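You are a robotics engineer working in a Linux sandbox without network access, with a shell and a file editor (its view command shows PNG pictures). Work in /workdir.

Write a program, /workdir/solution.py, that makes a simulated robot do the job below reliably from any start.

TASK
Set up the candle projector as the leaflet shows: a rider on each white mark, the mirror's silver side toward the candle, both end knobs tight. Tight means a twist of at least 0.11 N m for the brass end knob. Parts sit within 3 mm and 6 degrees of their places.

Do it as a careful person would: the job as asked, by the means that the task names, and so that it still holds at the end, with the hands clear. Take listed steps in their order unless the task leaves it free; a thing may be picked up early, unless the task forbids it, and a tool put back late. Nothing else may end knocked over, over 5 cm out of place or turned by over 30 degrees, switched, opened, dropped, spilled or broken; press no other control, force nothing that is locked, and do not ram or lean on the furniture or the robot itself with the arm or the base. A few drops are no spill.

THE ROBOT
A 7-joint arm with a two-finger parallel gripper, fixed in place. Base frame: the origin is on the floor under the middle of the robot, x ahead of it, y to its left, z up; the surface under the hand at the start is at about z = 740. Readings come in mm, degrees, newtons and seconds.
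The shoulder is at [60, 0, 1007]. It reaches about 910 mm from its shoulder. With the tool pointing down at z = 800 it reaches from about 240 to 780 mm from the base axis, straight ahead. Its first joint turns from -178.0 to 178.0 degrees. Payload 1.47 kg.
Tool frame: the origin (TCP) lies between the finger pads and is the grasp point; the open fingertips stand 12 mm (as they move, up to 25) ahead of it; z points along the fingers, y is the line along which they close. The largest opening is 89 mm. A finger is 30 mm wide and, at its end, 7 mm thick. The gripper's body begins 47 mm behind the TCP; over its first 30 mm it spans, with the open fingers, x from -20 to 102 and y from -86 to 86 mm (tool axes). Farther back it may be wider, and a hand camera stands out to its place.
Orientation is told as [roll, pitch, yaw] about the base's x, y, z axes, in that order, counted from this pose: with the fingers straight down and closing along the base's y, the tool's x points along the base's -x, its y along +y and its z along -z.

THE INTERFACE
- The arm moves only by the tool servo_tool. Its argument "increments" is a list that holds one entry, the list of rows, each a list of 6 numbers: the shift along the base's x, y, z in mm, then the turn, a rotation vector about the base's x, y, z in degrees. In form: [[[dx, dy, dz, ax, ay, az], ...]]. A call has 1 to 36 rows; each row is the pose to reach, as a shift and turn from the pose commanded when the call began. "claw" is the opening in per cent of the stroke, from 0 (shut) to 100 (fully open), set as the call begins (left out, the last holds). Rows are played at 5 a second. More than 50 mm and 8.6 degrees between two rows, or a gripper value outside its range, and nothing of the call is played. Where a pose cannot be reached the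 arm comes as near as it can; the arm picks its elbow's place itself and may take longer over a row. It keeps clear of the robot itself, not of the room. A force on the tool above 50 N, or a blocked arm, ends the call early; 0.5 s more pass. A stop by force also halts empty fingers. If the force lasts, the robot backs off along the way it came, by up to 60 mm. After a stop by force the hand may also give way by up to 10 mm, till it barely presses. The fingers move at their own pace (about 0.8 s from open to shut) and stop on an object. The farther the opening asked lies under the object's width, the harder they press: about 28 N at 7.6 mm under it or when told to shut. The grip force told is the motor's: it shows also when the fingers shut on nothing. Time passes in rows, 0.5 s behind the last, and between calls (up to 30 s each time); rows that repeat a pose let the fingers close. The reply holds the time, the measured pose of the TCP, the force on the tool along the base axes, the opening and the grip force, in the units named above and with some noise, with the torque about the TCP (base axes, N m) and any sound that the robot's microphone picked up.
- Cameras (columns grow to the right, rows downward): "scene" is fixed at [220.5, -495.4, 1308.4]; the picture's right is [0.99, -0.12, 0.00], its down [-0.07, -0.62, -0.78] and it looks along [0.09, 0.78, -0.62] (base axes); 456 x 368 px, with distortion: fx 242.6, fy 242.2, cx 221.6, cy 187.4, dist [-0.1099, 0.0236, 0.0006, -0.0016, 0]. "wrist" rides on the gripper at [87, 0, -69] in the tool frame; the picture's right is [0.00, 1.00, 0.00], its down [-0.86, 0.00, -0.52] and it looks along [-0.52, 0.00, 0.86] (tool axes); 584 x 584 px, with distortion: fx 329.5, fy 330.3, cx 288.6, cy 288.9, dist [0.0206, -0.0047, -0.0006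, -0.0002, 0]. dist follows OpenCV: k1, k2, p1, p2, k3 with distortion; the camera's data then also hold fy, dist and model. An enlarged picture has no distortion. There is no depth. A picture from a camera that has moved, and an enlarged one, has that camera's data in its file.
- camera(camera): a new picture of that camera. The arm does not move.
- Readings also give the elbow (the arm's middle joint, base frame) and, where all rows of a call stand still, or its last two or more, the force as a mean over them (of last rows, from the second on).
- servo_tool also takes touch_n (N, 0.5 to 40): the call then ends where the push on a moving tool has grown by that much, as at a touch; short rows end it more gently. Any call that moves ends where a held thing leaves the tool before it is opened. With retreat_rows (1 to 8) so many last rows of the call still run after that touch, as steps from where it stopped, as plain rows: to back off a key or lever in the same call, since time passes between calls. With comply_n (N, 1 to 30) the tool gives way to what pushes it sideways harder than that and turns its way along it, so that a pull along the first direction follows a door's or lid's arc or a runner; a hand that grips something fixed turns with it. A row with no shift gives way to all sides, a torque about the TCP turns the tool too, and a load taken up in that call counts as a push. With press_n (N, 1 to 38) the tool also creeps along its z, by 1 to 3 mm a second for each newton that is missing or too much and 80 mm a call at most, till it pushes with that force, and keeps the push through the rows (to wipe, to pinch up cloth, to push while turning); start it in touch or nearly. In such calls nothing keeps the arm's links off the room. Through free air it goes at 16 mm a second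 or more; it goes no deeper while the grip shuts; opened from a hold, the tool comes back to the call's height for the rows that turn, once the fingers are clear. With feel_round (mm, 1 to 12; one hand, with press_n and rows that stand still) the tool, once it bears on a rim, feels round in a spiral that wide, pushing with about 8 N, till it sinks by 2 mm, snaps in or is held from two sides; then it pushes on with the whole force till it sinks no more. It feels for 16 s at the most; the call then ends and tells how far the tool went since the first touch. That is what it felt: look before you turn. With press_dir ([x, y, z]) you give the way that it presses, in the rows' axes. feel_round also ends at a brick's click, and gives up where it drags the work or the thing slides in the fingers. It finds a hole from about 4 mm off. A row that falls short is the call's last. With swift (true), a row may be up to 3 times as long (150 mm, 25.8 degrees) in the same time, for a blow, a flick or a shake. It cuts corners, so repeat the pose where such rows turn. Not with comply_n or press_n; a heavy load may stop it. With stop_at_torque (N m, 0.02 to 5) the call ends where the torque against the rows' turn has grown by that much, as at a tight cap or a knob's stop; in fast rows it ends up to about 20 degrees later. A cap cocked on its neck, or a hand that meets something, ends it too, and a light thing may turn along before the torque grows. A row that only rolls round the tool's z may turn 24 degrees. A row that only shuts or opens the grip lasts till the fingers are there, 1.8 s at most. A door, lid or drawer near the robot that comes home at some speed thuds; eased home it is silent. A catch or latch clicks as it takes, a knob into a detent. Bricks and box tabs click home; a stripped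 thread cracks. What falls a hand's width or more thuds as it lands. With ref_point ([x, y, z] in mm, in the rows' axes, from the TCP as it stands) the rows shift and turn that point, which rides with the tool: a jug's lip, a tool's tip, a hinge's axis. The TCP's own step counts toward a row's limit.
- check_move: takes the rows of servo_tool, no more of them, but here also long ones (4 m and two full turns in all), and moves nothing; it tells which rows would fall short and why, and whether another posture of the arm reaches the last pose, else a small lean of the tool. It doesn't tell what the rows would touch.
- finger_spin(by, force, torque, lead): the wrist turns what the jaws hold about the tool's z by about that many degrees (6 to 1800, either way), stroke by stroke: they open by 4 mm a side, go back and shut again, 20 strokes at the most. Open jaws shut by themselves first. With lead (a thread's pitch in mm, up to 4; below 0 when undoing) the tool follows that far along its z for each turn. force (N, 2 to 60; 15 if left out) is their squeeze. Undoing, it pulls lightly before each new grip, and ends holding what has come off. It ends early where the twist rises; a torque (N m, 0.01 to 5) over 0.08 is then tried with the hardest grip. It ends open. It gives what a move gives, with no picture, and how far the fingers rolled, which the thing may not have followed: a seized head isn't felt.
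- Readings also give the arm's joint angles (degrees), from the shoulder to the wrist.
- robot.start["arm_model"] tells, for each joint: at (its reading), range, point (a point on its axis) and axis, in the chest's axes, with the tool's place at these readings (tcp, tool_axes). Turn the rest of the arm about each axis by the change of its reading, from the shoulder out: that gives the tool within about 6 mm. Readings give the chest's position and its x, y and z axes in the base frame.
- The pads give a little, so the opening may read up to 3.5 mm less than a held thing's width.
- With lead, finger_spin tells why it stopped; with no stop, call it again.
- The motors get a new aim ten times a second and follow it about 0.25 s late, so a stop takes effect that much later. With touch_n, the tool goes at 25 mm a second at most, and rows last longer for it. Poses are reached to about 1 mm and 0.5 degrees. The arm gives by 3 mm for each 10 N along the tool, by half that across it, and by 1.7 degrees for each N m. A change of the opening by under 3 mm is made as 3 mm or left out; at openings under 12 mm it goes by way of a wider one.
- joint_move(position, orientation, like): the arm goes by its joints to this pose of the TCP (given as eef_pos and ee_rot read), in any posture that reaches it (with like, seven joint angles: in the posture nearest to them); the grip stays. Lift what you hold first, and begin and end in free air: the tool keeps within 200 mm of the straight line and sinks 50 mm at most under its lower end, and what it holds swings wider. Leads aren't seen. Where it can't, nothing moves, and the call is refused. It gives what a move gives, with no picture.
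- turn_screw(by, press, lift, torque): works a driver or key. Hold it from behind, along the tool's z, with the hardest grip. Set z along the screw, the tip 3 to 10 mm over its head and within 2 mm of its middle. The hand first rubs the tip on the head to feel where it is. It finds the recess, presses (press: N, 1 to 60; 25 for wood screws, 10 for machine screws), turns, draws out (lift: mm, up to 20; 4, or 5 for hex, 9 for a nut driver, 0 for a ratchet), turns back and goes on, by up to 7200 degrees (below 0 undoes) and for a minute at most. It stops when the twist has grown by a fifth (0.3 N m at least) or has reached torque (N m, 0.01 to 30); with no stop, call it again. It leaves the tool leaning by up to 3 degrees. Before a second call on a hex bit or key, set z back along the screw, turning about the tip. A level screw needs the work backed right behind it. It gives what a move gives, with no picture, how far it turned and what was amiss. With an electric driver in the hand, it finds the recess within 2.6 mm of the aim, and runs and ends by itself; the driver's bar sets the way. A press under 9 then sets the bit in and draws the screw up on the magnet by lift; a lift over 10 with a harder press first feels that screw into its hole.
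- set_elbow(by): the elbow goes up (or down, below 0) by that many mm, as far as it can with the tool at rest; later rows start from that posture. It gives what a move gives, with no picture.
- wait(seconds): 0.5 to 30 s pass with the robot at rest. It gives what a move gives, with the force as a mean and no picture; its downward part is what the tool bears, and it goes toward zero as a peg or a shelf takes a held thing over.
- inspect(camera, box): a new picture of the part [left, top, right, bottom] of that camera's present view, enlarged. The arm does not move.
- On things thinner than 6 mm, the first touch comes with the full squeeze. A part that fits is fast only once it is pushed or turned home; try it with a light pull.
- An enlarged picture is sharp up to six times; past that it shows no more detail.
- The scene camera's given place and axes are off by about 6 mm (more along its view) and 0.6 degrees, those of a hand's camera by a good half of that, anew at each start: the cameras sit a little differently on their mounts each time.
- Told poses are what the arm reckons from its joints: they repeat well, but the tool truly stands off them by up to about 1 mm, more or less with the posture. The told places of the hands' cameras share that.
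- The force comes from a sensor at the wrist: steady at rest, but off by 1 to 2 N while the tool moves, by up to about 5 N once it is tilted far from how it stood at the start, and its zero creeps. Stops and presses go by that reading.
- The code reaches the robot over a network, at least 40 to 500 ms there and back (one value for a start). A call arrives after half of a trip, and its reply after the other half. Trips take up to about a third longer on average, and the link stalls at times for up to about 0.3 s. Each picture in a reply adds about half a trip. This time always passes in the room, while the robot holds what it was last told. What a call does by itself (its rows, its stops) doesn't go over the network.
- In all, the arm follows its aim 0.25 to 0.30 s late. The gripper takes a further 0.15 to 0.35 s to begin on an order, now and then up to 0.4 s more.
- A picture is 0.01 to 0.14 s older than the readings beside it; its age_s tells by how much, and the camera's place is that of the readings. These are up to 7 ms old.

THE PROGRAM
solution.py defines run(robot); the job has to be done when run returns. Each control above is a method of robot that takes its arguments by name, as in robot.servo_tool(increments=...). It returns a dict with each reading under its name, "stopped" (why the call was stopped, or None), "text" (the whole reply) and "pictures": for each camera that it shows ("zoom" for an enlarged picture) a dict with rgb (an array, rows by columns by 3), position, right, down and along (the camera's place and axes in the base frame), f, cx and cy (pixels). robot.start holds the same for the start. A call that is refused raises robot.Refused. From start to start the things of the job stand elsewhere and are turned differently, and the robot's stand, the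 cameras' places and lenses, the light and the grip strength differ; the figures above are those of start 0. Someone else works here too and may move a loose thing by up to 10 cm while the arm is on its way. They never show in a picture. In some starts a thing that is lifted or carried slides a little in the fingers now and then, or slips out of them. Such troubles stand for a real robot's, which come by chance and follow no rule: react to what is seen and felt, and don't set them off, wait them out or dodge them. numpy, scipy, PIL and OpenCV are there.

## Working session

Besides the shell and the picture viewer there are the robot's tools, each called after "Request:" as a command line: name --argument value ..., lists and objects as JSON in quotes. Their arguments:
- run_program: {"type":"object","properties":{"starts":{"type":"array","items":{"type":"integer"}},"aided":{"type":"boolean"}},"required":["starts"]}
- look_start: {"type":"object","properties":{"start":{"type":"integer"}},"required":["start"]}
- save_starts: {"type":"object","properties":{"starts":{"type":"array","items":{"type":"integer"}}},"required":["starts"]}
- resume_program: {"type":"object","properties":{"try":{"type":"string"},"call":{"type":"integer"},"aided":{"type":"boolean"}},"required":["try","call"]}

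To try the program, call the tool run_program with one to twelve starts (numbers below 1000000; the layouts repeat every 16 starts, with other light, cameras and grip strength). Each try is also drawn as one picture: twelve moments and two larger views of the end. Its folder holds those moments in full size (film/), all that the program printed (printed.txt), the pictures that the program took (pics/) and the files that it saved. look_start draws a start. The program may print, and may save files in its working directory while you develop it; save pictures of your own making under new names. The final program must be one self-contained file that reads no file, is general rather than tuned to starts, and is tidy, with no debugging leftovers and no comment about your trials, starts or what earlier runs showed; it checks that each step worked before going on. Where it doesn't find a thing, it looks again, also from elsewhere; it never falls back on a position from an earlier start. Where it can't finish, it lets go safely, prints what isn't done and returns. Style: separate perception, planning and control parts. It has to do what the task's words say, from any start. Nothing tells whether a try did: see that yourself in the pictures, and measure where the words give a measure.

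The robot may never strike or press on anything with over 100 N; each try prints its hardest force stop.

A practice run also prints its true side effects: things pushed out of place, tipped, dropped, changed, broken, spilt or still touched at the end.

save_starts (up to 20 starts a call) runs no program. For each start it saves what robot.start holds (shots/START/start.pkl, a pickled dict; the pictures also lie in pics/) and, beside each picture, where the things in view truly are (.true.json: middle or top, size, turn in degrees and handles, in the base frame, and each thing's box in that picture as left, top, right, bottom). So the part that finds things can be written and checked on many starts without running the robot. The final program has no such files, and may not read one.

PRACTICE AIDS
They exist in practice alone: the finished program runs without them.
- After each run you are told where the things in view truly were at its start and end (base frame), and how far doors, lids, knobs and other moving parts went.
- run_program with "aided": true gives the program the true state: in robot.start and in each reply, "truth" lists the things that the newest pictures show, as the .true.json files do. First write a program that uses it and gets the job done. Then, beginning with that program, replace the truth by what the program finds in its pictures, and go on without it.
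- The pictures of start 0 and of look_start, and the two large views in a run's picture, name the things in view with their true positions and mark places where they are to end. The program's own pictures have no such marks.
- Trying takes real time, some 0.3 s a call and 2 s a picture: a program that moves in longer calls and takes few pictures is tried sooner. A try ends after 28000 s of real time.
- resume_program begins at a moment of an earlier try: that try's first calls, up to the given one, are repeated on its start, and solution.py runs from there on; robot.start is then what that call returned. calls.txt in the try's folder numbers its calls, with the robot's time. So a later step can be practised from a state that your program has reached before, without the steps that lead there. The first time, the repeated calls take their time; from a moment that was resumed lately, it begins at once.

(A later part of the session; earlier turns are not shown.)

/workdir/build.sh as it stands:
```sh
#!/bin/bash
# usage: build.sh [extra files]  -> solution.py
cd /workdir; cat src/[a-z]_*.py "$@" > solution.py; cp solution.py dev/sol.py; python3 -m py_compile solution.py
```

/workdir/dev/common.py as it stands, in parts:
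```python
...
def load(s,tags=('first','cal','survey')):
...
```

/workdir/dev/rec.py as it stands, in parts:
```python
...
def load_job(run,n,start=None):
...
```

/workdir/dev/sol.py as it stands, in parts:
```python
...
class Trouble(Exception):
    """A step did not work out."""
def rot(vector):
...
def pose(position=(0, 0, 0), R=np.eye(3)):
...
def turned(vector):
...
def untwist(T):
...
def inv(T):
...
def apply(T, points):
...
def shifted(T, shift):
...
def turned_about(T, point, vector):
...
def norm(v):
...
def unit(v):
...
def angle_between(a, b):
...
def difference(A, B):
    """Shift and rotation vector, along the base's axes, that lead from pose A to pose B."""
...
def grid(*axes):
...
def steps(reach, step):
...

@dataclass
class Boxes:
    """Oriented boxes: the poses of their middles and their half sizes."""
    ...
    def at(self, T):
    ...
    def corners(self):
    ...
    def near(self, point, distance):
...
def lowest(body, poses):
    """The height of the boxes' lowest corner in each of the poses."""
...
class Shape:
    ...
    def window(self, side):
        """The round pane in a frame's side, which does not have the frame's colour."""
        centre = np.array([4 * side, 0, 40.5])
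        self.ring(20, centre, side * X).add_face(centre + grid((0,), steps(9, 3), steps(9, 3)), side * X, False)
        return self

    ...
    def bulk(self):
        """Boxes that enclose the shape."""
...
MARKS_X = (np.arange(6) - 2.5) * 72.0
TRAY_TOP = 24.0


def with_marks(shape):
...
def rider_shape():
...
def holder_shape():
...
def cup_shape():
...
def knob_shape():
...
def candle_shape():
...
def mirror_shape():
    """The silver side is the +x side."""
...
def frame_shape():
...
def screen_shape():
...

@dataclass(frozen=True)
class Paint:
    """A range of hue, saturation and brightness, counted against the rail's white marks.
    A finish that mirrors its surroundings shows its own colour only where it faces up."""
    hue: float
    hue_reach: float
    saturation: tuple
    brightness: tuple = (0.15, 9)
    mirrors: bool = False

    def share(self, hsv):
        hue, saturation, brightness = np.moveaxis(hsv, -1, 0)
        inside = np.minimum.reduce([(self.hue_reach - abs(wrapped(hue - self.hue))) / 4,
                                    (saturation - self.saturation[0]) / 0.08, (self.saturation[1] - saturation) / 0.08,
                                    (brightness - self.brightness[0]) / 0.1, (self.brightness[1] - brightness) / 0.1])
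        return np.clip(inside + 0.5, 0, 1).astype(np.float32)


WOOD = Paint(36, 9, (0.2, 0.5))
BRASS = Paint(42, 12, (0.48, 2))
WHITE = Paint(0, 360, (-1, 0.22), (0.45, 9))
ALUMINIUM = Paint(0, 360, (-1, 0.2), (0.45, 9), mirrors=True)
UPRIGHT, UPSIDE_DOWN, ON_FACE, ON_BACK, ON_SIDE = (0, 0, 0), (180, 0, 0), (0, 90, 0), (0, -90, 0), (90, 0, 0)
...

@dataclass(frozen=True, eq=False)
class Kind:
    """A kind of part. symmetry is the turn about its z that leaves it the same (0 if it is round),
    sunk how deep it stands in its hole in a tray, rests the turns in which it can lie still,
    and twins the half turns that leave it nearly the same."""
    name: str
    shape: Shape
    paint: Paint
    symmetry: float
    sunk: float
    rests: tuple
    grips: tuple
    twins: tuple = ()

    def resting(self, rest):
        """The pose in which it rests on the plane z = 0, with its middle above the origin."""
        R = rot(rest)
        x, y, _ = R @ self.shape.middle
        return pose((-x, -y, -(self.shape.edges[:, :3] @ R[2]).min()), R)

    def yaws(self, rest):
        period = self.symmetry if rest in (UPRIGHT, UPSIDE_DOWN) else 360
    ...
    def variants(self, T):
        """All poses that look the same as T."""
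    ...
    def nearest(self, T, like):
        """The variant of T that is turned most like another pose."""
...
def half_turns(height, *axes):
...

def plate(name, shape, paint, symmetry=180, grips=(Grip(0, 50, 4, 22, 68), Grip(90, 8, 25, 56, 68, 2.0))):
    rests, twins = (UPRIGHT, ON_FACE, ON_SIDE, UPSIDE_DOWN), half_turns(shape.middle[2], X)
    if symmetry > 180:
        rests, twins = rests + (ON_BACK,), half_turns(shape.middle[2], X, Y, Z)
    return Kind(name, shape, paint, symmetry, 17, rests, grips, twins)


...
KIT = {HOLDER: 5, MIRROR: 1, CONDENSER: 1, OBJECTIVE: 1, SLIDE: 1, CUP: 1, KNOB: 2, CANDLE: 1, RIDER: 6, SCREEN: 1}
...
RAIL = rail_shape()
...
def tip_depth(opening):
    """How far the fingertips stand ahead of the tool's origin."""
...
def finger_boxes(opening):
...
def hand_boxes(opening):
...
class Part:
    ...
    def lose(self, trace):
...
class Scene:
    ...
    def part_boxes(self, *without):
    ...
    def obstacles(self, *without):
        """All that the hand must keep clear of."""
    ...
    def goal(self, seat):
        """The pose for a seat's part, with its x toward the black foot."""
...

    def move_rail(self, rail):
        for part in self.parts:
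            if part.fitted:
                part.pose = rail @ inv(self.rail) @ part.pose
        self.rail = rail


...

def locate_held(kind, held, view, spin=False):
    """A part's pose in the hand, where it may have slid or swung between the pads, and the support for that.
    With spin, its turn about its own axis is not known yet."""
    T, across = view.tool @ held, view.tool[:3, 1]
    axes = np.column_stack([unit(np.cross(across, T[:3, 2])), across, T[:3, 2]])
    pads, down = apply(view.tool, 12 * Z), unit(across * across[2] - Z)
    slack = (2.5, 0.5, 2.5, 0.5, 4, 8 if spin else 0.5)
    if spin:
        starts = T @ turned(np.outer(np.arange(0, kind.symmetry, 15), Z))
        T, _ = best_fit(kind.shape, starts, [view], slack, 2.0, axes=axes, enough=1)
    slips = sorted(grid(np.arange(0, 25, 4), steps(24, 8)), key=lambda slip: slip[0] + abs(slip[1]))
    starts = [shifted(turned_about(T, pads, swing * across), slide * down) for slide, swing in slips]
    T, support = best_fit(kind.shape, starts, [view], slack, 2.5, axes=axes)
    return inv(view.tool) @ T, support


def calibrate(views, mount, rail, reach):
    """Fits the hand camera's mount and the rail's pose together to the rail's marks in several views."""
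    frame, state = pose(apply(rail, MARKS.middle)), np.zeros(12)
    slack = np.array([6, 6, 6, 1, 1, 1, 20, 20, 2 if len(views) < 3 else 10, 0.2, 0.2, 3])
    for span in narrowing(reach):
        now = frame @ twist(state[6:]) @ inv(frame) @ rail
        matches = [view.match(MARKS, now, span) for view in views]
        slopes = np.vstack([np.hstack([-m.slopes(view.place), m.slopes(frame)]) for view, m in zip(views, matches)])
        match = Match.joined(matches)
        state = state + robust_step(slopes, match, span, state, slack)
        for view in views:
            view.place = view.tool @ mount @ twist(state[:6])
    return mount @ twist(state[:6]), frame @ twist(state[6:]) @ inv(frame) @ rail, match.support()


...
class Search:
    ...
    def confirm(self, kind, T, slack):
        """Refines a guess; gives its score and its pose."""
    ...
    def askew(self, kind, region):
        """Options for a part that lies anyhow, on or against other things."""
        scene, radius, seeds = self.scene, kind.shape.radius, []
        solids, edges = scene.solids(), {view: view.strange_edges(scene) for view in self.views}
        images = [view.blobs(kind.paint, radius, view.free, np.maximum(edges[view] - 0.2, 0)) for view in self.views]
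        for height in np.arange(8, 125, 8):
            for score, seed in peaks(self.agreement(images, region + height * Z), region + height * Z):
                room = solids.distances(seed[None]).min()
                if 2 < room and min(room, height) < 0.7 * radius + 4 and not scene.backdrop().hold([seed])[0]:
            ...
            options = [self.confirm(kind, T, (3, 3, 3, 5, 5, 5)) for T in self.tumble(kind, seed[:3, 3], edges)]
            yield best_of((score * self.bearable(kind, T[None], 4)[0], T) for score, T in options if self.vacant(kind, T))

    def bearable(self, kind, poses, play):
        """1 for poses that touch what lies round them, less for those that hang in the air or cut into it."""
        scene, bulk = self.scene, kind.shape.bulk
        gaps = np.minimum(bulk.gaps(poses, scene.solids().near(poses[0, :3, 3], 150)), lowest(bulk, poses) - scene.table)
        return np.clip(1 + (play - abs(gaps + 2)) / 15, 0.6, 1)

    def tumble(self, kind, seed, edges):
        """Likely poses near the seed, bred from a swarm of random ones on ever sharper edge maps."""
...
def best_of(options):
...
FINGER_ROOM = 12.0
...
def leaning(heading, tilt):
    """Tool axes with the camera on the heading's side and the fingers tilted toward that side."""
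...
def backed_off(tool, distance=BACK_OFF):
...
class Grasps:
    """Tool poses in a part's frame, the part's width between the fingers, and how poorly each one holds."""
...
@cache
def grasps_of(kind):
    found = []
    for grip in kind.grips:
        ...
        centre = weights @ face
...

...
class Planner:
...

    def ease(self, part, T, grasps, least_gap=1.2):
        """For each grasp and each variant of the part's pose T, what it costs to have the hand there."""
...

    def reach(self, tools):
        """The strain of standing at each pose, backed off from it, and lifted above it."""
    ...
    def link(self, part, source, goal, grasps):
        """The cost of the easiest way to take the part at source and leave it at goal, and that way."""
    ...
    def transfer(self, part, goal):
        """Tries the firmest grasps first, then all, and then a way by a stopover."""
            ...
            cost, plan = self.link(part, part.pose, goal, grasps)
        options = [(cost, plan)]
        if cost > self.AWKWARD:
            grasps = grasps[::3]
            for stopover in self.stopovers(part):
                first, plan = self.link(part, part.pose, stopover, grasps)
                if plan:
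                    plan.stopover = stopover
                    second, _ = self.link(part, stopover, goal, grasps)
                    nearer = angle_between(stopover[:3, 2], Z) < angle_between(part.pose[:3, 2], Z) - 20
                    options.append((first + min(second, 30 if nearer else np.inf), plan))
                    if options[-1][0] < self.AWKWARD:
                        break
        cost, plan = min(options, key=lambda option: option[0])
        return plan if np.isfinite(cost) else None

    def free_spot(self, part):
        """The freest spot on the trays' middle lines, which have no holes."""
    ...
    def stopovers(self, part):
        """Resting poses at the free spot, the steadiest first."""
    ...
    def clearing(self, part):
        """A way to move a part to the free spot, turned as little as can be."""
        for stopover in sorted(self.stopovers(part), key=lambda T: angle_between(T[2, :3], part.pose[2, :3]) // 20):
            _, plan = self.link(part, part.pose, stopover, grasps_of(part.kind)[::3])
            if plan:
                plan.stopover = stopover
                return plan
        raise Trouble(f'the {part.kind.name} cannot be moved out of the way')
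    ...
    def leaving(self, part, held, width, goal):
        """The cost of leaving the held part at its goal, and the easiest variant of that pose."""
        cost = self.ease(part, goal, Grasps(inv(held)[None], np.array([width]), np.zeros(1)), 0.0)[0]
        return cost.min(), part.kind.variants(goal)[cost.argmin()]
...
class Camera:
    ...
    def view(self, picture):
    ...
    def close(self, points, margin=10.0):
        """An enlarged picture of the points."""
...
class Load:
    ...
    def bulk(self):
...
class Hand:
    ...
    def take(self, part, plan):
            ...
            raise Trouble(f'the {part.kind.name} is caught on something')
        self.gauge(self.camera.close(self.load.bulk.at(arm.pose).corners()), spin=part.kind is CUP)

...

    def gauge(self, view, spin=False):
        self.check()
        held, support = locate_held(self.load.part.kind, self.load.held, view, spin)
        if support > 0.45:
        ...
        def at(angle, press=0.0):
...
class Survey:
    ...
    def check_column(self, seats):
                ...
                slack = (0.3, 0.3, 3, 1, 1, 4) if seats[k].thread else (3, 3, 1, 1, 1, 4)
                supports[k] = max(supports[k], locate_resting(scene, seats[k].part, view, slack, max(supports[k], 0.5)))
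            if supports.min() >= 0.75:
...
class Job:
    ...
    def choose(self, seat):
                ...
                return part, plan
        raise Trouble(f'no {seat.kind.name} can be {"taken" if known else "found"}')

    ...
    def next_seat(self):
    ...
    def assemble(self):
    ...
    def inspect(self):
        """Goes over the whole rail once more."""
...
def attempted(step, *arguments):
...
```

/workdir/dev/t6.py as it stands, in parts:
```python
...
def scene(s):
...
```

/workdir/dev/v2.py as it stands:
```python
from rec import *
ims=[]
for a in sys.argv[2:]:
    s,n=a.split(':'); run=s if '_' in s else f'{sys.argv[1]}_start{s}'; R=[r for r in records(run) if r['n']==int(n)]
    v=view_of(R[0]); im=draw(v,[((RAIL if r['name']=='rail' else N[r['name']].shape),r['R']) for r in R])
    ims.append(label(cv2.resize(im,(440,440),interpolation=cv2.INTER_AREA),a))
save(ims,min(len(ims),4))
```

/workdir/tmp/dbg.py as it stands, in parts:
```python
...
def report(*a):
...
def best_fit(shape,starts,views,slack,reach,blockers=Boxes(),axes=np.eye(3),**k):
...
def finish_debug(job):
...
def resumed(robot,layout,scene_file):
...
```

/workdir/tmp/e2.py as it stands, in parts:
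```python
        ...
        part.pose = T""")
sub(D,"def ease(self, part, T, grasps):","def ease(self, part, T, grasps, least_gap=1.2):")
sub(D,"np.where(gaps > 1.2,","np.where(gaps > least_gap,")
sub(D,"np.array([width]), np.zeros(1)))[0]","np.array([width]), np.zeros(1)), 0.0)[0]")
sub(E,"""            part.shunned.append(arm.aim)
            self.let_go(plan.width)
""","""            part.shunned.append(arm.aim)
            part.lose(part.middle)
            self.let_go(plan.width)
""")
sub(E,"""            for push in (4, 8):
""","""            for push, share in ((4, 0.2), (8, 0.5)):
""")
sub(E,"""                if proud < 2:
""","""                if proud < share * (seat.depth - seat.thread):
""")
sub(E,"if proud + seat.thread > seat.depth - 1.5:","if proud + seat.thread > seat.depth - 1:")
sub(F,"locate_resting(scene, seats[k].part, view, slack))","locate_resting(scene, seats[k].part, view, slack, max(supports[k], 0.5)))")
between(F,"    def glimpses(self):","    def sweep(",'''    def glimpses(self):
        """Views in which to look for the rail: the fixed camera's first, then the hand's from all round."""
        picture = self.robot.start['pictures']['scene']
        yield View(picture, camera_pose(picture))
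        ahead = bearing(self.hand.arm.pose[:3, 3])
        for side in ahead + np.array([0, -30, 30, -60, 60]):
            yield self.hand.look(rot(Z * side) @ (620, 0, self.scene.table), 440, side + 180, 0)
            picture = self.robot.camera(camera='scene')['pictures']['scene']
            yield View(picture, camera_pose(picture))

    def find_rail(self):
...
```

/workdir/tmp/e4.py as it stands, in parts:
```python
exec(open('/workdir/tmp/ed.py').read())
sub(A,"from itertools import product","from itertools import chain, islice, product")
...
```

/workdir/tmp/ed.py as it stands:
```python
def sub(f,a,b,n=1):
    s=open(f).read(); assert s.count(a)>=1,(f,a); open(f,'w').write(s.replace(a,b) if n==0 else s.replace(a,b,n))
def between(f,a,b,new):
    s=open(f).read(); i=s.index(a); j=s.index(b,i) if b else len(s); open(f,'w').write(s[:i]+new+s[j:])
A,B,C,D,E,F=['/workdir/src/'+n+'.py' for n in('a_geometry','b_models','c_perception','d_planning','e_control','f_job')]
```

```bash
cd /workdir; cat > tmp/e1.py <<'E'
exec(open('/workdir/tmp/ed.py').read())
between(C,'def locate_held(','def calibrate(','''def locate_held(kind, held, view):
    """A part's pose in the hand, where it may have slid, swung or spun between the pads, and the support for that."""
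    T, across = view.tool @ held, view.tool[:3, 1]
    spins = kind is CUP and abs(held[1, 2]) < 0.5
    along = T[:3, 2] if spins else view.tool[:3, 2]
    axes = np.column_stack([unit(np.cross(across, along)), across, along])
    pads, down = apply(view.tool, 12 * Z), unit(across * across[2] - Z)
    slack = (2.5, 0.5, 2.5, 0.5, 4, 8 if spins else 0.5)
    slips = sorted(grid(np.arange(0, 25, 4), steps(24, 8)), key=lambda slip: slip[0] + abs(slip[1]))
    starts = [shifted(turned_about(T, pads, swing * across), slide * down) for slide, swing in slips]
    found, support = best_fit(kind.shape, starts, [view], slack, 2.5, axes=axes)
    if spins:
        starts = found @ turned(np.outer(np.arange(0, kind.symmetry, 15), Z))
        found, support = best_fit(kind.shape, starts, [view], slack, 2.0, axes=axes, enough=1)
        found = kind.nearest(found, T)
    return inv(view.tool) @ found, support


''')
sub(E,"self.gauge(self.camera.close(self.load.bulk.at(arm.pose).corners()), spin=part.kind is CUP)","self.gauge(self.camera.close(self.load.bulk.at(arm.pose).corners()))")
sub(E,"def gauge(self, view, spin=False):","def gauge(self, view):")
sub(E,"self.load.held, view, spin)","self.load.held, view)")
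sub(F,"view, slack, max(supports[k], 0.5)))","view, slack, max(supports[k] + 0.1, 0.5)))")
between(B,'@dataclass(frozen=True)\nclass Grip','@dataclass(frozen=True, eq=False)','''@dataclass(frozen=True)
class Grip:
    """Two opposite faces to take a part by: their bearing from its y axis, distance, half breadth and heights.
    Without a bearing they are its foot and its top."""
    turn: float
    width: float
    half_breadth: float
    bottom: float
    top: float
    cost: float = 0.0

    @property
    def frame(self):
        """The frame whose y runs from face to face."""
        return pose(self.width / 2 * Z, rot(90 * X)) if self.turn is None else turned(self.turn * Z)


''')
sub(B,'''sunk how deep it stands in its hole in a tray, rests the turns in which it can lie still,
    and twins the half turns that leave it nearly the same."""''','''sunk how deep it stands in its hole in a tray, rests the turns in which it can lie still,
    spare_grips those that only serve to free it or turn it over, and twins the half turns that leave it nearly the same."""''')
sub(B,"    grips: tuple\n","    grips: tuple\n    spare_grips: tuple = ()\n")
between(B,'def plate(','KIT = ','''def plate(name, shape, paint, symmetry=180):
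    one_sided = symmetry > 180
    twins = half_turns(34, X) + half_turns(WINDOW_HEIGHT, X) + (half_turns(34, Y, Z) if one_sided else ())
    return Kind(name, shape, paint, symmetry, 17, (UPRIGHT, ON_FACE, ON_SIDE, UPSIDE_DOWN) + (ON_BACK,) * one_sided,
                (Grip(0, 50, 4, 22, 68), Grip(90, 8, 25, 56, 68, 2.0)),
                (Grip(0, 50, 4, 0, 40, 1.0), Grip(90, 8, 25, 0, 18, 2.0), Grip(None, 68, 25, -4, 4, 1.0)), twins)


RIDER = Kind('rider', rider_shape(), ALUMINIUM, 180, 0, (UPRIGHT, UPSIDE_DOWN, ON_FACE, ON_SIDE),
             (Grip(0, 56, 20, 6, 32), Grip(90, 40, 28, 12, 32, 0.5)))
KNOB = Kind('end knob', knob_shape(), BRASS, 0, 0, (UPRIGHT, UPSIDE_DOWN, ON_FACE), (Grip(0, 26, 0, 5, 18),),
            (Grip(None, 18, 6, -6, 6, 1.0),), half_turns(9, X))
HOLDER = Kind('slotted holder', holder_shape(), Paint(0, 360, (-1, 0.6), (-1, 0.34)), 180, 16,
              (UPRIGHT, ON_FACE, UPSIDE_DOWN, (124, 0, 0)), (Grip(0, 58, 9, 36, 53), Grip(90, 18, 29, 36, 53, 0.3)),
              (Grip(0, 10, 5, 2, 14, 1.0), Grip(90, 10, 5, 2, 14, 1.0)))
CUP = Kind('candle holder', cup_shape(), BRASS, 90, 16, (UPRIGHT, (0, 74, 0), UPSIDE_DOWN, (0, 110, 0)),
           (Grip(0, 23, 0, 41, 52),), (Grip(0, 16, 0, 16, 36, 1.0), Grip(None, 52, 3.5, -3.5, 3.5, 2.0)))
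CANDLE = Kind('candle', candle_shape(), BRASS, 0, 17, (UPRIGHT, ON_FACE), (Grip(0, 16, 0, 14, 36),),
              (Grip(0, 16, 0, 0, 20, 1.0), Grip(None, 42, 5, -5, 5, 2.0)), half_turns(18, X))
MIRROR = plate('mirror', mirror_shape(), Paint(235, 25, (0.25, 2)), 360)
CONDENSER = plate('green condenser', frame_shape(), Paint(112, 38, (0.28, 2)))
SLIDE = plate('arrow slide', frame_shape(), Paint(51, 8, (0.5, 2)))
OBJECTIVE = plate('red objective', frame_shape(), Paint(3, 16, (0.42, 2)))
SCREEN = Kind('white screen', screen_shape(), WHITE, 180, 17, (UPRIGHT, ON_FACE, ON_SIDE, UPSIDE_DOWN),
              (Grip(0, 68, 3, 22, 76), Grip(90, 6, 34, 45, 76, 1.0)),
              (Grip(0, 50, 4, 0, 16, 1.0), Grip(90, 8, 25, 0, 18, 1.0), Grip(None, 76, 25, -3, 3, 2.0)), half_turns(38, X))

''')
sub(B,"np.array([4 * side, 0, 40.5])","np.array([4 * side, 0, WINDOW_HEIGHT])")
sub(B,"TRAY_TOP = 24.0\n","TRAY_TOP = 24.0\nWINDOW_HEIGHT = 40.5\n")
between(D,'@cache\ndef grasps_of','@dataclass\nclass Transfer','''@cache
def grasps_of(kind, spare=False):
    found = []
    for grip in kind.grips + kind.spare_grips * spare:
        headings = (0, 180) if kind.symmetry > 180 or grip.turn is None else (0,)
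        heading, tilt, side, deep = grid(headings, np.arange(-180, 180, 10), steps(12, 4), np.arange(-8, 23, 2)).T
        R, tip = leaning(heading, tilt), tip_depth(grip.width)
        poses = pose((grip.bottom + grip.top) / 2 * Z, R) @ pose(np.outer(side, X) + np.outer(deep - tip, Z))
        face = grid(steps(grip.half_breadth, 2), (0,), np.arange(grip.bottom + 0.5, grip.top))
        on_pad = (face - poses[:, None, :3, 3]) @ R
        touched = (abs(on_pad[..., 0]) < 13) & (on_pad[..., 2] < tip - 1) & (on_pad[..., 2] > tip - 32)
        weights = touched / np.maximum(touched.sum(1, keepdims=True), 1)
        centre = weights @ face
        spread = np.sqrt(np.sum(weights * norm(face - centre[:, None]) ** 2, axis=1))
        covered = np.max(touched * (tip - on_pad[..., 2]), axis=1)
        costs = (grip.cost + (3 / np.clip(spread, 0.1, 8)) ** 2 + (norm(centre[:, :2]) / 10) ** 2 + (side / 25) ** 2
                 + (5 / np.clip(covered, 0.1, 20)) ** 2 + (np.sum(weights * on_pad[..., 0], axis=1) / 12) ** 2)
        poses, keep = grip.frame @ poses, (spread > 1.6) & (covered > 5)
        keep[keep] = hand_boxes(grip.width + 3).gaps(poses[keep], kind.shape.bulk) > 1
        for turn in np.arange(0, kind.symmetry, 15) if kind.symmetry and not grip.half_breadth else (0,):
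            found.append((turned(Z * turn) @ poses[keep], np.full(keep.sum(), grip.width), costs[keep]))
    return Grasps(*map(np.concatenate, zip(*found)))


''')
sub(D,'''            grasps = grasps[::3]
            for stopover in self.stopovers(part):
                first, plan = self.link(part, part.pose, stopover, grasps)
                if plan:
                    plan.stopover = stopover
                    second, _ = self.link(part, stopover, goal, grasps)
''','''            for stopover in self.stopovers(part):
                first, plan = self.link(part, part.pose, stopover, grasps_of(part.kind, True)[::3])
                if plan:
                    plan.stopover = stopover
                    second, _ = self.link(part, stopover, goal, grasps[::3])
''')
sub(D,"stopover, grasps_of(part.kind)[::3])\n            if plan:\n                plan.stopover = stopover\n                return plan","stopover, grasps_of(part.kind, True)[::3])\n            if plan:\n                plan.stopover = stopover\n                return plan")
sub(B,'''    def move_rail(self''','''    def beside(self, part):
        """The loose part nearest to this one, if there is no room for a finger between them."""
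        others = [p for p in self.parts if p is not part and p.pose is not None and not p.fitted]
        gaps = [part.kind.shape.bulk.gaps(part.pose[None], p.kind.shape.bulk.at(p.pose))[0] for p in others]
        return others[np.argmin(gaps)] if min(gaps, default=np.inf) < 25 else None

    def move_rail(self''')
sub(F,'''        raise Trouble(f'no {seat.kind.name} can be {"taken" if known else "found"}')''','''        for part in known:
            if other := scene.beside(part):
                return other, self.planner.clearing(other)
            part.lose(part.middle)
        raise Trouble(f'no {seat.kind.name} can be {"taken" if known else "found"}')''')
sub(C,'''            yield best_of((score * self.bearable''','''            options += [self.confirm(kind, best_of(options)[1] @ twin, (3, 3, 3, 5, 5, 5)) for twin in kind.twins]
            yield best_of((score * self.bearable''')
between(C,'''        scene, bulk = self.scene, kind.shape.bulk
        gaps = np.minimum(bulk.gaps''','''        return np.clip(1 + (play''','''        scene, bulk = self.scene, kind.shape.bulk
        trays = bulk.gaps(poses, sum((shape.bulk.at(T) for shape, T in scene.trays), Boxes()))
        gaps = np.min([np.clip(0, trays, trays + kind.sunk), lowest(bulk, poses) - scene.table,
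                       bulk.gaps(poses, (scene.part_boxes() + RAIL.bulk.at(scene.rail)).near(poses[0, :3, 3], 150))], axis=0)
''')
sub(C,'''less for those that hang in the air or cut into it."""''','''less for those that hang in the air or cut into it.
        A part may reach into a tray as far as its hole goes."""''')
E
python3 tmp/e1.py && ./build.sh tmp/dbg.py && cat dev/free.py dev/run2.sh dev/t11.py
```

```text
from rec import *
if __name__=='__main__':
    ims=[]
    for a in sys.argv[1:]:
        s,n=a.split(':'); run=s if '_' in s else f"{os.environ.get('RUN','023')}_start{s}"; sc,p,V=load_seek(run,int(n)); old=p.pose; p.pose=None
        if run.startswith('023'): V=V[:4]
        S=Search(sc,V); k=p.kind; c=p.trace if p.trace is not None else apply(old,k.shape.middle); reg=sc.region(c,150) if len(V)<7 else sc.region(); log=[]
        def spy(tag,o):
            for s_,T in islice(o,4): log.append(f'{tag}{s_:.2f}'+('' if s_<.35 else f' {apply(T,k.shape.middle).round()}{T[2,:3].round(1)}')); yield s_,T
        t=time.time(); S.find([p],chain(spy('r',S.resting(k,k.rests,reg)),spy('a',S.askew(k,reg))))
        print(a,k.name,*log,'%.0fs'%(time.time()-t))
        pt=[*c[:2],770] if p.pose is None else p.middle
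        for v in V[1:4:2]: ims.append(label(crop(v,[] if p.pose is None else [(k.shape,p.pose)],pt,220,1 if p.pose is None else 1.8),a))
    save(ims,8,os.environ.get('OUT','/workdir/tmp/m.png'))
run2 () 
{ 
    ( OUT=/workdir/tmp/m1.png python3 free.py $1 > ../tmp/o1.txt 2>&1 & OUT=/workdir/tmp/m2.png python3 free.py $2 > ../tmp/o2.txt 2>&1;
    wait );
    cat ../tmp/o1.txt ../tmp/o2.txt | sed -E 's/array//g; s/ +/ /g';
    python3 ../mont.py ../tmp/m.png 1 1 ../tmp/m1.png ../tmp/m2.png
}
from rec import *
import glob
for run,n,k,seat_i in (('024_start26',77,KNOB,0),('024_start22',None,MIRROR,14)):
    if n is None: n=max(x for x in [int(f.split('scene')[-1][:-4]) for f in glob.glob(f'/workdir/runs/{run}/scene*.pkl')] if x<530)
    job=load_job(run,n); sc=job.scene; P=job.planner
    if k is KNOB: part=min([p for p in sc.parts if p.kind is k],key=lambda p:p.middle[0])
    else: part=[p for p in sc.parts if p.kind is k][0]
    goal=sc.goal(job.seats[seat_i]); plan=P.transfer(part,goal); print(untwist(plan.grasp),plan.width)
    held=inv(plan.grasp); print(P.leaving(part,held,plan.width,goal)[0])
    g=P.leaving(part,held,plan.width,goal)[1]; tool=g@plan.grasp
    print(P.kinematics.solve(np.array([tool,shifted(tool,-8*Z),backed_off(tool),shifted(tool,90*Z)])))
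    print([hand_boxes(plan.width+12).gaps(backed_off(tool,d)[None],sc.obstacles(part)) for d in (0,20,45)])
```

```bash
cd /workdir/dev; export OMP_NUM_THREADS=1 OPENBLAS_NUM_THREADS=1; cat > t17.py <<'E'
from rec import *
import glob
for k in KIT: print(k.name,len(grasps_of(k).costs),len(grasps_of(k,True).costs))
for run,n,k,seat_i in (('027_start35',187,KNOB,1),('027_start35',619,CANDLE,15),('027_start34',1224,OBJECTIVE,18)):
    job=load_job(run,n); sc=job.scene; P=job.planner
    part=[p for p in sc.parts if p.kind is k and not p.fitted][0]
    t=time.time(); goal=sc.goal(job.seats[seat_i]); plan=P.transfer(part,goal)
    print(k.name, plan and (untwist(plan.grasp),plan.width,plan.stopover is not None and untwist(plan.stopover)), sc.beside(part) and sc.beside(part).middle, time.time()-t)
E
(python3 t17.py > ../tmp/o3.txt 2>&1 &  RUN=027 python3 free.py 34:1049 34:1069 33:714 36:912 35:270; wait; cat ../tmp/o3.txt)
```

```text
34:1049 red objective r0.37 [440. 374. 789.][0. 1. 0.] a0.82 [441. 375. 787.][-0.  -0.4  0.9] 12s
34:1069 red objective r0.27 a0.78 [441. 375. 788.][-0.  -0.4  0.9] 12s
33:714 mirror r0.21 a0.90 [498.  16. 798.][0.2 0.  1. ] 14s
36:912 white screen r0.00 r0.00 r0.00 r0.00 a0.92 [ 458. -163.  800.][0.3 0.7 0.6] 15s
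35:270 rider r0.46 [241. 627. 756.][ 0. -0.  1.] r0.26 r0.00 r0.00 a0.68 [241. 629. 772.][-0.   0.7 -0.7] 18s
slotted holder 7414 7978
mirror 13730 35116
green condenser 6865 21196
red objective 6865 21196
arrow slide 6865 21196
candle holder 516 9270
end knob 2616 8968
candle 2974 11766
rider 7970 7970
white screen 6533 17351
end knob None [190.8  573.14 779.58] 18.82591152191162
candle None None 24.925902843475342
red objective (array([ -0.  , -10.93,  -4.02, -31.3 , -31.3 , -85.99]), np.int64(8), array([452.03, 320.38, 789.48,  86.86,  27.74,  27.74])) None 15.08012866973877
```

View /workdir/tmp/m.png

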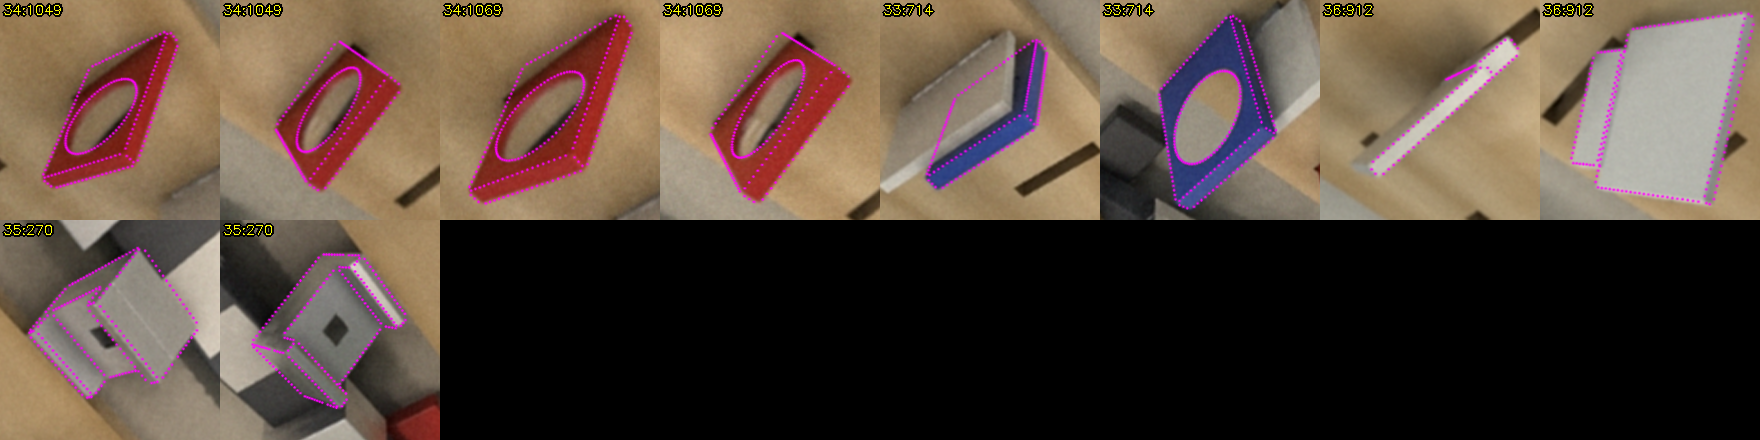

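```bash
cd /workdir/dev; export OMP_NUM_THREADS=1 OPENBLAS_NUM_THREADS=1; cat > t18.py <<'E'
from rec import *
job=load_job('027_start35',619); sc=job.scene; P=job.planner; k=CANDLE
part=[p for p in sc.parts if p.kind is k and not p.fitted][0]
print(untwist(part.pose),[untwist(inv(T)@pose(part.middle))[:3] for _,T in sc.trays])
G=grasps_of(k,True); G=G[G.widths==42]; print(len(G.costs))
e=P.ease(part,part.pose,G); print(np.isfinite(e).sum(),e.min())
for st in P.stopovers(part):
    print(untwist(st),P.link(part,part.pose,st,G[::3])[0],P.link(part,st,sc.goal(job.seats[15]),grasps_of(k)[::3])[0])
E
python3 t18.py
```

```text
[ 208.43  392.18  750.03 -103.35  -20.54  -72.26] [array([-241.61,   53.79,    8.26]), array([208.84,  44.44,   8.07])]
5896
0 inf
[ 99.25 581.26 771.85 -66.42  71.07  66.42] inf inf
[ 121.62  600.8   771.85 -125.31    4.24  125.31] inf inf
[102.08 623.17 771.85  72.13  67.41 -72.13] inf inf
[ 79.71 603.64 771.85   3.04  89.96  -3.04] inf inf
[100.66 602.19 763.95   0.     0.    86.13] inf 0.7448529711737627
```

```bash
cd /workdir/dev; export OMP_NUM_THREADS=1 OPENBLAS_NUM_THREADS=1; awk -F'[][ ]' '$2>=877 && $2<=960' ../runs/027_start34/log.txt | grep -E "plan|TROUBLE|insert|placed" | cut -c1-150; cat > t18.py <<'E'
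from rec import *
job=load_job('027_start35',619); sc=job.scene; P=job.planner; k=CANDLE
part=[p for p in sc.parts if p.kind is k and not p.fitted][0]
G=grasps_of(k,True); G=G[G.widths==42]
tools=(k.variants(part.pose)@G.poses[:,None]).reshape(-1,4,4); tools=tools[angle_between(tools[:,:3,2],-Z)<30]
ob=sc.obstacles(part).near(part.middle,330)
g=hand_boxes(54).gaps(tools,ob,7.0); print(g.max(),len(g)); g0=finger_boxes(42).gaps(tools,ob,7.0); print(g0.max())
st=list(P.stopovers(part))[0]; G=grasps_of(k)
a=P.ease(part,st,G).min(1); b=P.ease(part,sc.goal(job.seats[15]),G).min(1)
t=angle_between(G.poses[:,:3,2],-Z).round()
for x in np.unique(t): print(x,np.isfinite(a[t==x]).sum(),np.isfinite(b[t==x]).sum(),np.isfinite((a+b)[t==x]).sum(),(t==x).sum())
E
python3 t18.py
```

```text
[877 1822s] plan candle [180.64 431.37 747.98] tilt 39.99 w 16 stopover
[916 1915s] placed the rider on mark 2 0.88 [ 0.69 -0.71 -0.72] [ 0.97 -0.15 -0.14]
[916 1915s] placed the candle holder on mark 2 0.92 [0.41 0.61 0.97] [-0.93  0.19  0.  ]
[916 1915s] plan candle [284.54 493.94 772.06] tilt 60.0 w 16 
[922 1929s] TROUBLE the candle lies the other way round
[922 1929s] plan candle [286.69 499.48 771.85] tilt 19.85 w 16 stopover
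[941 1981s] plan candle [284.55 493.94 785.13] tilt 10.0 w 16 
[960 2015s] insert the candle (0, 0) 4 0.3 [-0.01 -0.5   0.   -0.02 -0.04 -0.03] [2.  0.4 1.2]
0.7954608874915721 21640
1.4900820077810977
0.0 0 56 0 98
10.0 0 106 0 190
20.0 0 94 0 188
30.0 0 60 0 174
40.0 0 54 0 174
50.0 0 46 0 160
60.0 0 42 0 156
70.0 0 42 0 148
80.0 3 0 0 136
90.0 7 0 0 126
100.0 3 0 0 136
110.0 3 0 0 148
120.0 0 0 0 156
130.0 2 0 0 160
140.0 4 0 0 174
150.0 4 0 0 174
160.0 0 0 0 188
170.0 0 0 0 190
180.0 0 0 0 98
```

```bash
cd /workdir; cat > tmp/e1.py <<'E'
exec(open('/workdir/tmp/ed.py').read())
between(D,'    def ease(self','    def reach(self','''    def ease(self, part, T, grasps):
        """For each grasp and each variant of the part's pose T, what it costs to have the hand there."""
        tools = part.kind.variants(T) @ grasps.poses[:, None]
        tilts = angle_between(tools[..., :3, 2], -Z)
        cost, tight = np.where(tilts < self.STEEPEST, (tilts / 40) ** 2, np.inf), np.zeros(tilts.shape, bool)
        obstacles = self.scene.obstacles(part).near(T[:3, 3], 330)
        for width, (room, distance) in product(set(grasps.widths), ((0, 0), (1, 0), (1, 20), (1, 45))):
            live = np.isfinite(cost) & (grasps.widths == width)[:, None]
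            hand = hand_boxes(width + FINGER_ROOM) if room else finger_boxes(width)
            gaps = hand.gaps(backed_off(tools[live], distance), obstacles, 7.0)
            cost[live] += np.where(gaps > 0, 1.5 * (1 - gaps / 7) ** 2, np.inf)
            tight[live] |= gaps < 1.2
        live = np.isfinite(cost)
        if live.any():
            turns = tools[live][:, :3, :3].round(3) + 0.0
            _, first, back = np.unique(turns, axis=0, return_index=True, return_inverse=True)
            cost[live] += self.reach(tools[live][first])[back.ravel()]
        for tool in part.shunned:
            cost += 5 * (norm(difference(tools, tool) * (2, 2, 2, 1, 1, 1)) < 30)
        return cost + 10 * tight

    def usable(self, part, T, grasps, most=2000):
        """The grasps that the hand can have on the part at T, thinned out to about so many."""
        grasps = grasps[np.isfinite(self.ease(part, T, grasps).min(1))]
        return grasps[::len(grasps.costs) // most + 1]

''')
between(D,'''        options = [(cost, plan)]''','''    def free_spot''','''        options = [(cost, plan)]
        if cost > self.AWKWARD:
            taking, leaving = self.usable(part, part.pose, grasps_of(part.kind, True)), self.usable(part, goal, grasps)
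            for stopover in self.stopovers(part):
                first, plan = self.link(part, part.pose, stopover, taking)
                if plan:
                    plan.stopover = stopover
                    second, _ = self.link(part, stopover, goal, leaving)
                    nearer = angle_between(stopover[:3, 2], Z) < angle_between(part.pose[:3, 2], Z) - 20
                    options.append((first + min(second, 30 if nearer else 60), plan))
                    if options[-1][0] < self.AWKWARD:
                        break
        return min(options, key=lambda option: option[0])[1]

''')
sub(D,'''        for stopover in sorted(self.stopovers(part), key=lambda T: angle_between(T[2, :3], part.pose[2, :3]) // 20):
            _, plan = self.link(part, part.pose, stopover, grasps_of(part.kind, True)[::3])
''','''        taking = self.usable(part, part.pose, grasps_of(part.kind, True))
        for stopover in sorted(self.stopovers(part), key=lambda T: angle_between(T[2, :3], part.pose[2, :3]) // 20):
            _, plan = self.link(part, part.pose, stopover, taking)
''')
sub(D,"np.zeros(1)), 0.0)[0]","np.zeros(1)))[0]")
E
python3 tmp/e1.py && ./build.sh tmp/dbg.py && cd dev && export OMP_NUM_THREADS=1 OPENBLAS_NUM_THREADS=1 && python3 t17.py | tail -3; grep -n -E "^(59[5-9]|61[89]|620) " ../runs/027_start35/arm.txt | cut -c1-100; sed -n '598,600p;619,621p' ../runs/027_start35/calls.txt | cut -c1-120; cat ../tmp/r2.py 2>/dev/null | head -20
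```

```text
end knob None [190.8  573.14 779.58] 19.85994553565979
candle (array([  8.91, -23.15,  21.  , -83.72, -39.04,  39.04]), np.int64(42), array([102.08, 623.17, 771.85,  72.13,  67.41, -72.13])) None 34.97517490386963
red objective (array([ -0.  ,  -9.64,  -2.49, -31.3 , -31.3 , -85.99]), np.int64(8), array([452.03, 320.38, 789.48,  86.86,  27.74,  27.74])) None 29.463145971298218
478:595 servo (1, [0.0, 0.0, 32.9, 0.0, 0.0, 0.0])  [187.3, 401.5, 851.2] [-0.1, 19.9, 135.1] F [0.0
479:596 servo (2, [0.0, 0.0, 65.8, 0.0, 0.0, 0.0]) {'claw': 33.82} [187.3, 401.0, 916.4] [-0.1, 19.9
480:597 wait  {'seconds': 0.5} [187.3, 401.0, 916.3] [0.0, 19.9, 135.0] F [0.2, 0.9, 0.6] T [-0.11, 
481:598 servo (2, [0.0, 0.0, 0.0, 0.0, 0.0, 0.0]) {'claw': 0.0} [187.3, 401.0, 916.3] [-0.1, 19.9, 1
482:599 wait  {'seconds': 1.0} [187.3, 401.0, 916.3] [-0.1, 19.9, 135.0] F [-0.2, 0.8, 0.5] T [-0.1,
497:618 wait  {'seconds': 0.5} [231.5, 396.1, 956.9] [-0.2, -15.2, 175.0] F [0.0, 0.5, 0.2] T [-0.06
498:620 joint   [307.0, 516.4, 1007.6] [0.0, 19.8, -134.9] F [0.3, -1.3, -0.5] T [0.21, 0.03, 0.03] 
598 1191.2 s servo_tool
599 1192.9 s wait
600 1198.3 s joint_move
619 1225.3 s camera
620 1247.8 s joint_move
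621 1248.8 s servo_tool
def run(robot):
    job=resumed(robot,0,'/workdir/runs/016_start0/scene.pkl'); arm=job.arm; sc=job.scene
    try:
        seat=job.seats[0]; goal=sc.goal(seat)
        part=[p for p in sc.parts if p.kind is KNOB][0]
        plan=job.planner.transfer(part,part.pose,goal,grasps_of(KNOB),3)
        held=job.take(part,plan); job.put(part,seat,plan,held)
        axis=apply(arm.pose@held,(0,0,10)); T0=arm.pose
        report('tilt',angle_between(T0[:3,2],-Z),axis,sc.goal(seat)[:3,3],T0[:3,3])
        def at(a,dz): return pose(axis+dz*Z)@turned(Z*a)@pose(-axis)@T0
        def tw(): return (arm.torque+np.cross(arm.pose[:3,3]-axis,arm.force)/1000)[2]
        def ang(): return difference(T0,arm.pose)[5]
        total=0; a=0; T0=arm.aim
        while total<2020:
            ok=arm.play([arm.aim]*5+[at(x,-total/360-1) for x in np.linspace(a,-45,12)[1:]],0,stop_at_torque=0.15)
            total+=a-ang(); report(ok,total,ang(),tw(),arm.force,arm.pose[2,3],arm.opening)
            arm.play([arm.aim]*4+[at(x,-total/360) for x in np.linspace(ang(),45,6)[1:]],38,swift=True); a=45
        for k in range(5):
            arm.grip(0); arm.rest(); report('closed',tw(),arm.force); t0=total
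            for x in np.arange(40,-46,-5):
```

```bash
cd /workdir; cat > tmp/res.sh <<'E'
#!/bin/bash
# res.sh run layout n [inj]
cat > /workdir/tmp/r2.py <<P
def run(robot):
    job=resumed(robot,$2,'/workdir/runs/$1/scene$3.pkl')
    try:
        while job.next_seat():
            job.assemble(); job.inspect()
        attempted(job.withdraw)
        print('left',[s.name for s in job.seats if not s.done])
    except Exception:
        report(traceback.format_exc()); print(traceback.format_exc()[-300:])
    finish_debug(job)
P
cd /workdir; ./build.sh tmp/dbg.py $4 tmp/r2.py
E
chmod +x tmp/res.sh; tmp/res.sh 027_start35 35 619; ls shots/35
```

```text
pics
start.pkl
```

Request:
resume_program --try "027_start35" --call 619

```text
start 35: the program ran to its end; ended at 2272 s after 523 calls; force stops 0; side effects: none; picture: runs/028_start35/film.png
truly, at the start (base frame, mm): optical rail middle [361.0, 571.0, 762.0], turned -45.0 degrees; rail rider middle [-8.0, 769.0, 780.0], turned -44.0 degrees; rail rider middle [41.0, 720.0, 780.0], turned -44.0 degrees; rail rider middle [91.0, 671.0, 780.0], turned -44.0 degrees; rail rider middle [141.0, 622.0, 780.0], turned -44.0 degrees; rail rider middle [191.0, 573.0, 780.0], turned -44.0 degrees; rail rider middle [241.0, 524.0, 780.0], turned -44.0 degrees; brass candle holder middle [98.0, 542.0, 774.0], turned -44.0 degrees; beeswax stub middle [188.0, 401.0, 761.0], turned -149.0 degrees; slotted holder middle [218.0, 342.0, 766.0], turned -15.0 degrees; blue-backed mirror middle [488.0, 266.0, 781.0], turned -45.0 degrees; slotted holder middle [314.0, 318.0, 774.0], turned -45.0 degrees; green-framed condenser middle [318.0, 436.0, 781.0], turned -45.0 degrees; slotted holder middle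 [382.0, 132.0, 766.0], turned -64.0 degrees; arrow transparency middle [544.0, 209.0, 781.0], turned -45.0 degrees; slotted holder middle [284.0, 218.0, 766.0], turned -43.0 degrees
truly, at the end (base frame, mm): optical rail middle [361.0, 570.0, 762.0], turned -45.0 degrees; rail rider middle [489.0, 443.0, 778.0], turned -45.0 degrees; rail rider middle [437.0, 494.0, 778.0], turned 135.0 degrees; rail rider middle [387.0, 545.0, 778.0], turned 135.0 degrees; rail rider middle [234.0, 697.0, 778.0], turned 135.0 degrees; rail rider middle [285.0, 647.0, 778.0], turned -45.0 degrees; rail rider middle [335.0, 596.0, 778.0], turned 135.0 degrees; brass candle holder middle [285.0, 646.0, 804.0], turned 45.0 degrees; beeswax stub middle [285.0, 646.0, 839.0], turned 58.0 degrees; slotted holder middle [234.0, 697.0, 804.0], turned -45.0 degrees; blue-backed mirror middle [234.0, 698.0, 853.0], turned -45.0 degrees; slotted holder middle [336.0, 596.0, 804.0], turned 135.0 degrees; green-framed condenser middle [336.0, 596.0, 853.0], turned 135.0 degrees; slotted holder middle [489.0, 443.0, 804.0], turned -46.0 degrees; arrow transparency middle [387.0, 545.0, 853.0], turned -45.0 degrees; slotted holder middle [387.0, 545.0, 804.0], turned -45.0 degrees
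left []
```

```bash
cd /workdir; grep -E "plan|TROUBLE|seek|tight|fit candle [0-9]" runs/028_start35/log.txt | cut -c1-150 | head -30; grep -E "claw': 0.0" runs/028_start35/arm.txt | grep -v torque | cut -c1-220 | sed -E 's/F \[.*\] w/w/' | head
```

```text
[0 0s] plan end knob [229.03 564.43 776.94] tilt 20.04 w 26 
[5 1239s] TROUBLE the end knob is not where it was
[26 1268s] seek end knob 5 True [206. 531. 777.] [-1.  0. -0.]
[26 1268s] plan end knob [206.5  531.14 776.59] tilt 0.04 w 26 stopover
[57 1358s] plan end knob [172.08 532.21 776.72] tilt 70.0 w 26 
[158 1497s] TROUBLE the end knob does not go in
[165 1514s] plan end knob [172.08 532.21 776.72] tilt 70.0 w 26 
[314 1884s] tight 2152.9 [-0.03  0.13  0.16  0.18]
[321 1896s] plan candle [221.26 408.69 748.02] tilt 7.26 w 42 stopover
[326 1934s]    fit candle 0.87 [-0.71  0.02 -0.05  0.05 -0.04  1.78] x8
[332 1945s]    fit candle 0.92 [-0.8   0.1   0.94  0.08 -0.   -0.08] 
[335 1951s]    fit candle 0.92 [-0.12 -0.05  0.21  0.13  0.   -0.15] 
[339 1958s] plan candle [200.65 504.23 771.76] tilt 60.0 w 16 
[345 1969s]    fit candle 0.90 [-0.06  1.25 -0.16  0.03  0.11 -4.01] x2
[352 1980s]    fit candle 0.96 [-0.24 -0.03  0.16  0.03 -0.23 -0.02] 
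[355 1989s]    fit candle 0.88 [-0.12 -0.01  0.13 -0.   -0.59  0.  ] x50
[358 1992s]    fit candle 0.90 [-0.    0.02  0.02  0.01 -0.25 -0.  ] x2
[364 2002s]    fit candle 0.95 [-0.7   0.16 -0.3   0.11 -0.06 -0.  ] 
[364 2002s] plan green condenser [317.76 436.16 780.56] tilt 0.17 w 50 
[390 2049s] plan arrow slide [544.73 210.02 780.99] tilt 0.15 w 50 
[413 2085s] plan red objective [374.53 379.21 780.84] tilt 0.13 w 50 
[441 2130s] plan white screen [431.37 322.78 785.04] tilt 0.11 w 68 
[498 2228s]    fit candle 0.99 [-0.26 -1.78  0.03 -0.04  0.04  0.  ] x6
34 servo (2, [0.0, 0.0, 0.0, 0.0, 0.0, 0.0]) {'claw': 0.0} [207.8, 530.6, 795.6] [0.2, 0.1, -34.9] w 25.2 q [73, 28, 2, 109, -1, 43, -70] 
66 servo (2, [0.0, 0.0, 0.0, 0.0, 0.0, 0.0]) {'claw': 0.0} [150.7, 536.5, 791.6] [0.4, 70.4, 168.7] w 25.2 q [103, 53, 0, 86, -59, 91, 144] 
172 servo (2, [0.0, 0.0, 0.0, 0.0, 0.0, 0.0]) {'claw': 0.0} [152.0, 537.2, 792.4] [-1.6, 70.0, 166.3] w 25.2 q [103, 53, 0, 85, -58, 90, 144] 
329 servo (2, [0.0, 0.0, 0.0, 0.0, 0.0, 0.0]) {'claw': 0.0} [213.7, 416.3, 770.4] [5.5, -4.6, 143.4] w 42.5 q [65, 18, 3, 130, 8, 37, 97] 
349 servo (2, [0.0, 0.0, 0.0, 0.0, 0.0, 0.0]) {'claw': 0.0} [179.7, 512.2, 790.6] [-0.2, 59.9, 160.3] w 15.1 q [98, 46, -1, 92, -50, 83, 143] 
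373 servo (2, [0.0, 0.0, 0.0, 0.0, 0.0, 0.0]) {'claw': 0.0} [318.1, 435.4, 794.4] [-0.1, 0.5, -45.1] w 50.0 q [56, 22, 3, 120, -1, 39, -75] 
398 servo (2, [0.0, 0.0, 0.0, 0.0, 0.0, 0.0]) {'claw': 0.0} [544.1, 210.4, 794.5] [0.1, -0.4, 135.2] w 50.0 q [23, 25, 1, 114, 0, 41, 68] 
422 servo (2, [0.0, 0.0, 0.0, 0.0, 0.0, 0.0]) {'claw': 0.0} [374.7, 379.9, 796.2] [0.1, 0.1, 135.6] w 50.0 q [48, 19, 3, 123, -2, 38, 96] 
450 servo (2, [0.0, 0.0, 0.0, 0.0, 0.0, 0.0]) {'claw': 0.0} [431.7, 322.7, 797.1] [0.2, 0.2, -44.8] w 68.0 q [39, 19, 2, 123, -1, 38, -94] 
```

```bash
cd /workdir; awk -F'[][ ]' '$2>=57 && $2<=190' runs/028_start35/log.txt | grep -v -E "settle" | cut -c1-170 | awk 'NR<16 || NR>42' ; cd dev; python3 v2.py 028 $(grep "fit end knob" ../runs/028_start35/log.txt | awk -F'[][ ]' '$2>=57 && $2<=190 {print "35:"$2}' | uniq | awk 'NR<=4 || NR>=17' | head -8)
```

```text
[57 1358s]    fit rail 0.87 [-0.5  -0.23  0.02 -0.   -0.   -0.04] 
[57 1358s] plan end knob [172.08 532.21 776.72] tilt 70.0 w 26 
[63 1374s]    fit end knob 0.86 [-0.58  0.1   0.06 -0.03 -0.16  0.01] x8
[69 1384s]    fit end knob 0.88 [ 1.21 -0.04 -0.68 -0.05  0.6   0.02] x50
[72 1395s]    fit end knob 0.84 [-0.16  0.01  0.11 -0.05 -0.61  0.02] x50
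[72 1395s]    fit rail 0.88 [ 0.49 -0.06 -0.08 -0.    0.01  0.03] 
[75 1399s]    fit end knob 0.86 [ 1.16 -0.04 -0.91 -0.03  0.91  0.01] x50
[75 1399s]    fit rail 0.88 [-0.   -0.03 -0.1  -0.    0.01  0.03] 
[79 1406s] insert the knob at the black foot (0, 0) 4 6.02 [-0.91 -0.24  0.    0.27  0.05  0.07] [ 0.5 -1.1 -0.4]
[83 1409s]    fit end knob 0.85 [-0.1  -0.02  0.02 -0.02 -0.5   0.01] x50
[83 1409s]    fit rail 0.87 [ 0.15 -0.17 -0.06 -0.    0.01 -0.01] 
[86 1414s] insert the knob at the black foot (0, 0) 4 6.1 [-0.31 -0.34  0.   -0.21 -0.1   0.06] [ 0.1 -0.7  0. ]
[92 1419s]    fit end knob 0.86 [-0.23  0.02  0.18 -0.01 -0.01  0.  ] x50
[92 1419s]    fit rail 0.88 [-0.69  0.13  0.01  0.    0.    0.05] 
[96 1425s] insert the knob at the black foot (1, 0) 4 4.7 [-1.16  2.02  0.    0.01 -0.15 -0.02] [ 0.2 -1.9 -0.5]
[158 1497s] TROUBLE the end knob does not go in
[158 1497s] == the knob at the black foot
[161 1506s]    fit end knob 0.89 [-0.48  0.01  0.34 -0.01  0.16  0.  ] x50
[165 1514s] plan end knob [172.08 532.21 776.72] tilt 70.0 w 26 
[169 1521s]    fit end knob 0.90 [ 0.45  0.03  0.12 -0.01 -0.1  -0.44] x8
[175 1531s]    fit end knob 0.86 [ 1.15 -0.02 -0.8   0.    0.93 -0.  ] x50
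[178 1541s]    fit end knob 0.86 [ 1.01 -0.01 -0.79 -0.01  0.53  0.  ] x50
[178 1541s]    fit rail 0.89 [ 0.02  0.   -0.01  0.    0.    0.02] 
[181 1546s]    fit end knob 0.84 [-0.14 -0.    0.05 -0.   -0.65  0.  ] x50
[181 1546s]    fit rail 0.89 [-0.33  0.19  0.07  0.   -0.    0.01] 
[183 1550s] insert the knob at the black foot (0, 0) 4 6.4 [-0.64 -0.12  0.   -0.29 -0.05  0.17] [-0.1 -0.6 -0.2]
[189 1555s]    fit end knob 0.86 [-0.19  0.    0.15  0.01 -0.06 -0.  ] x50
[189 1555s]    fit rail 0.87 [ 0.08 -0.14  0.02  0.    0.   -0.02] 
```

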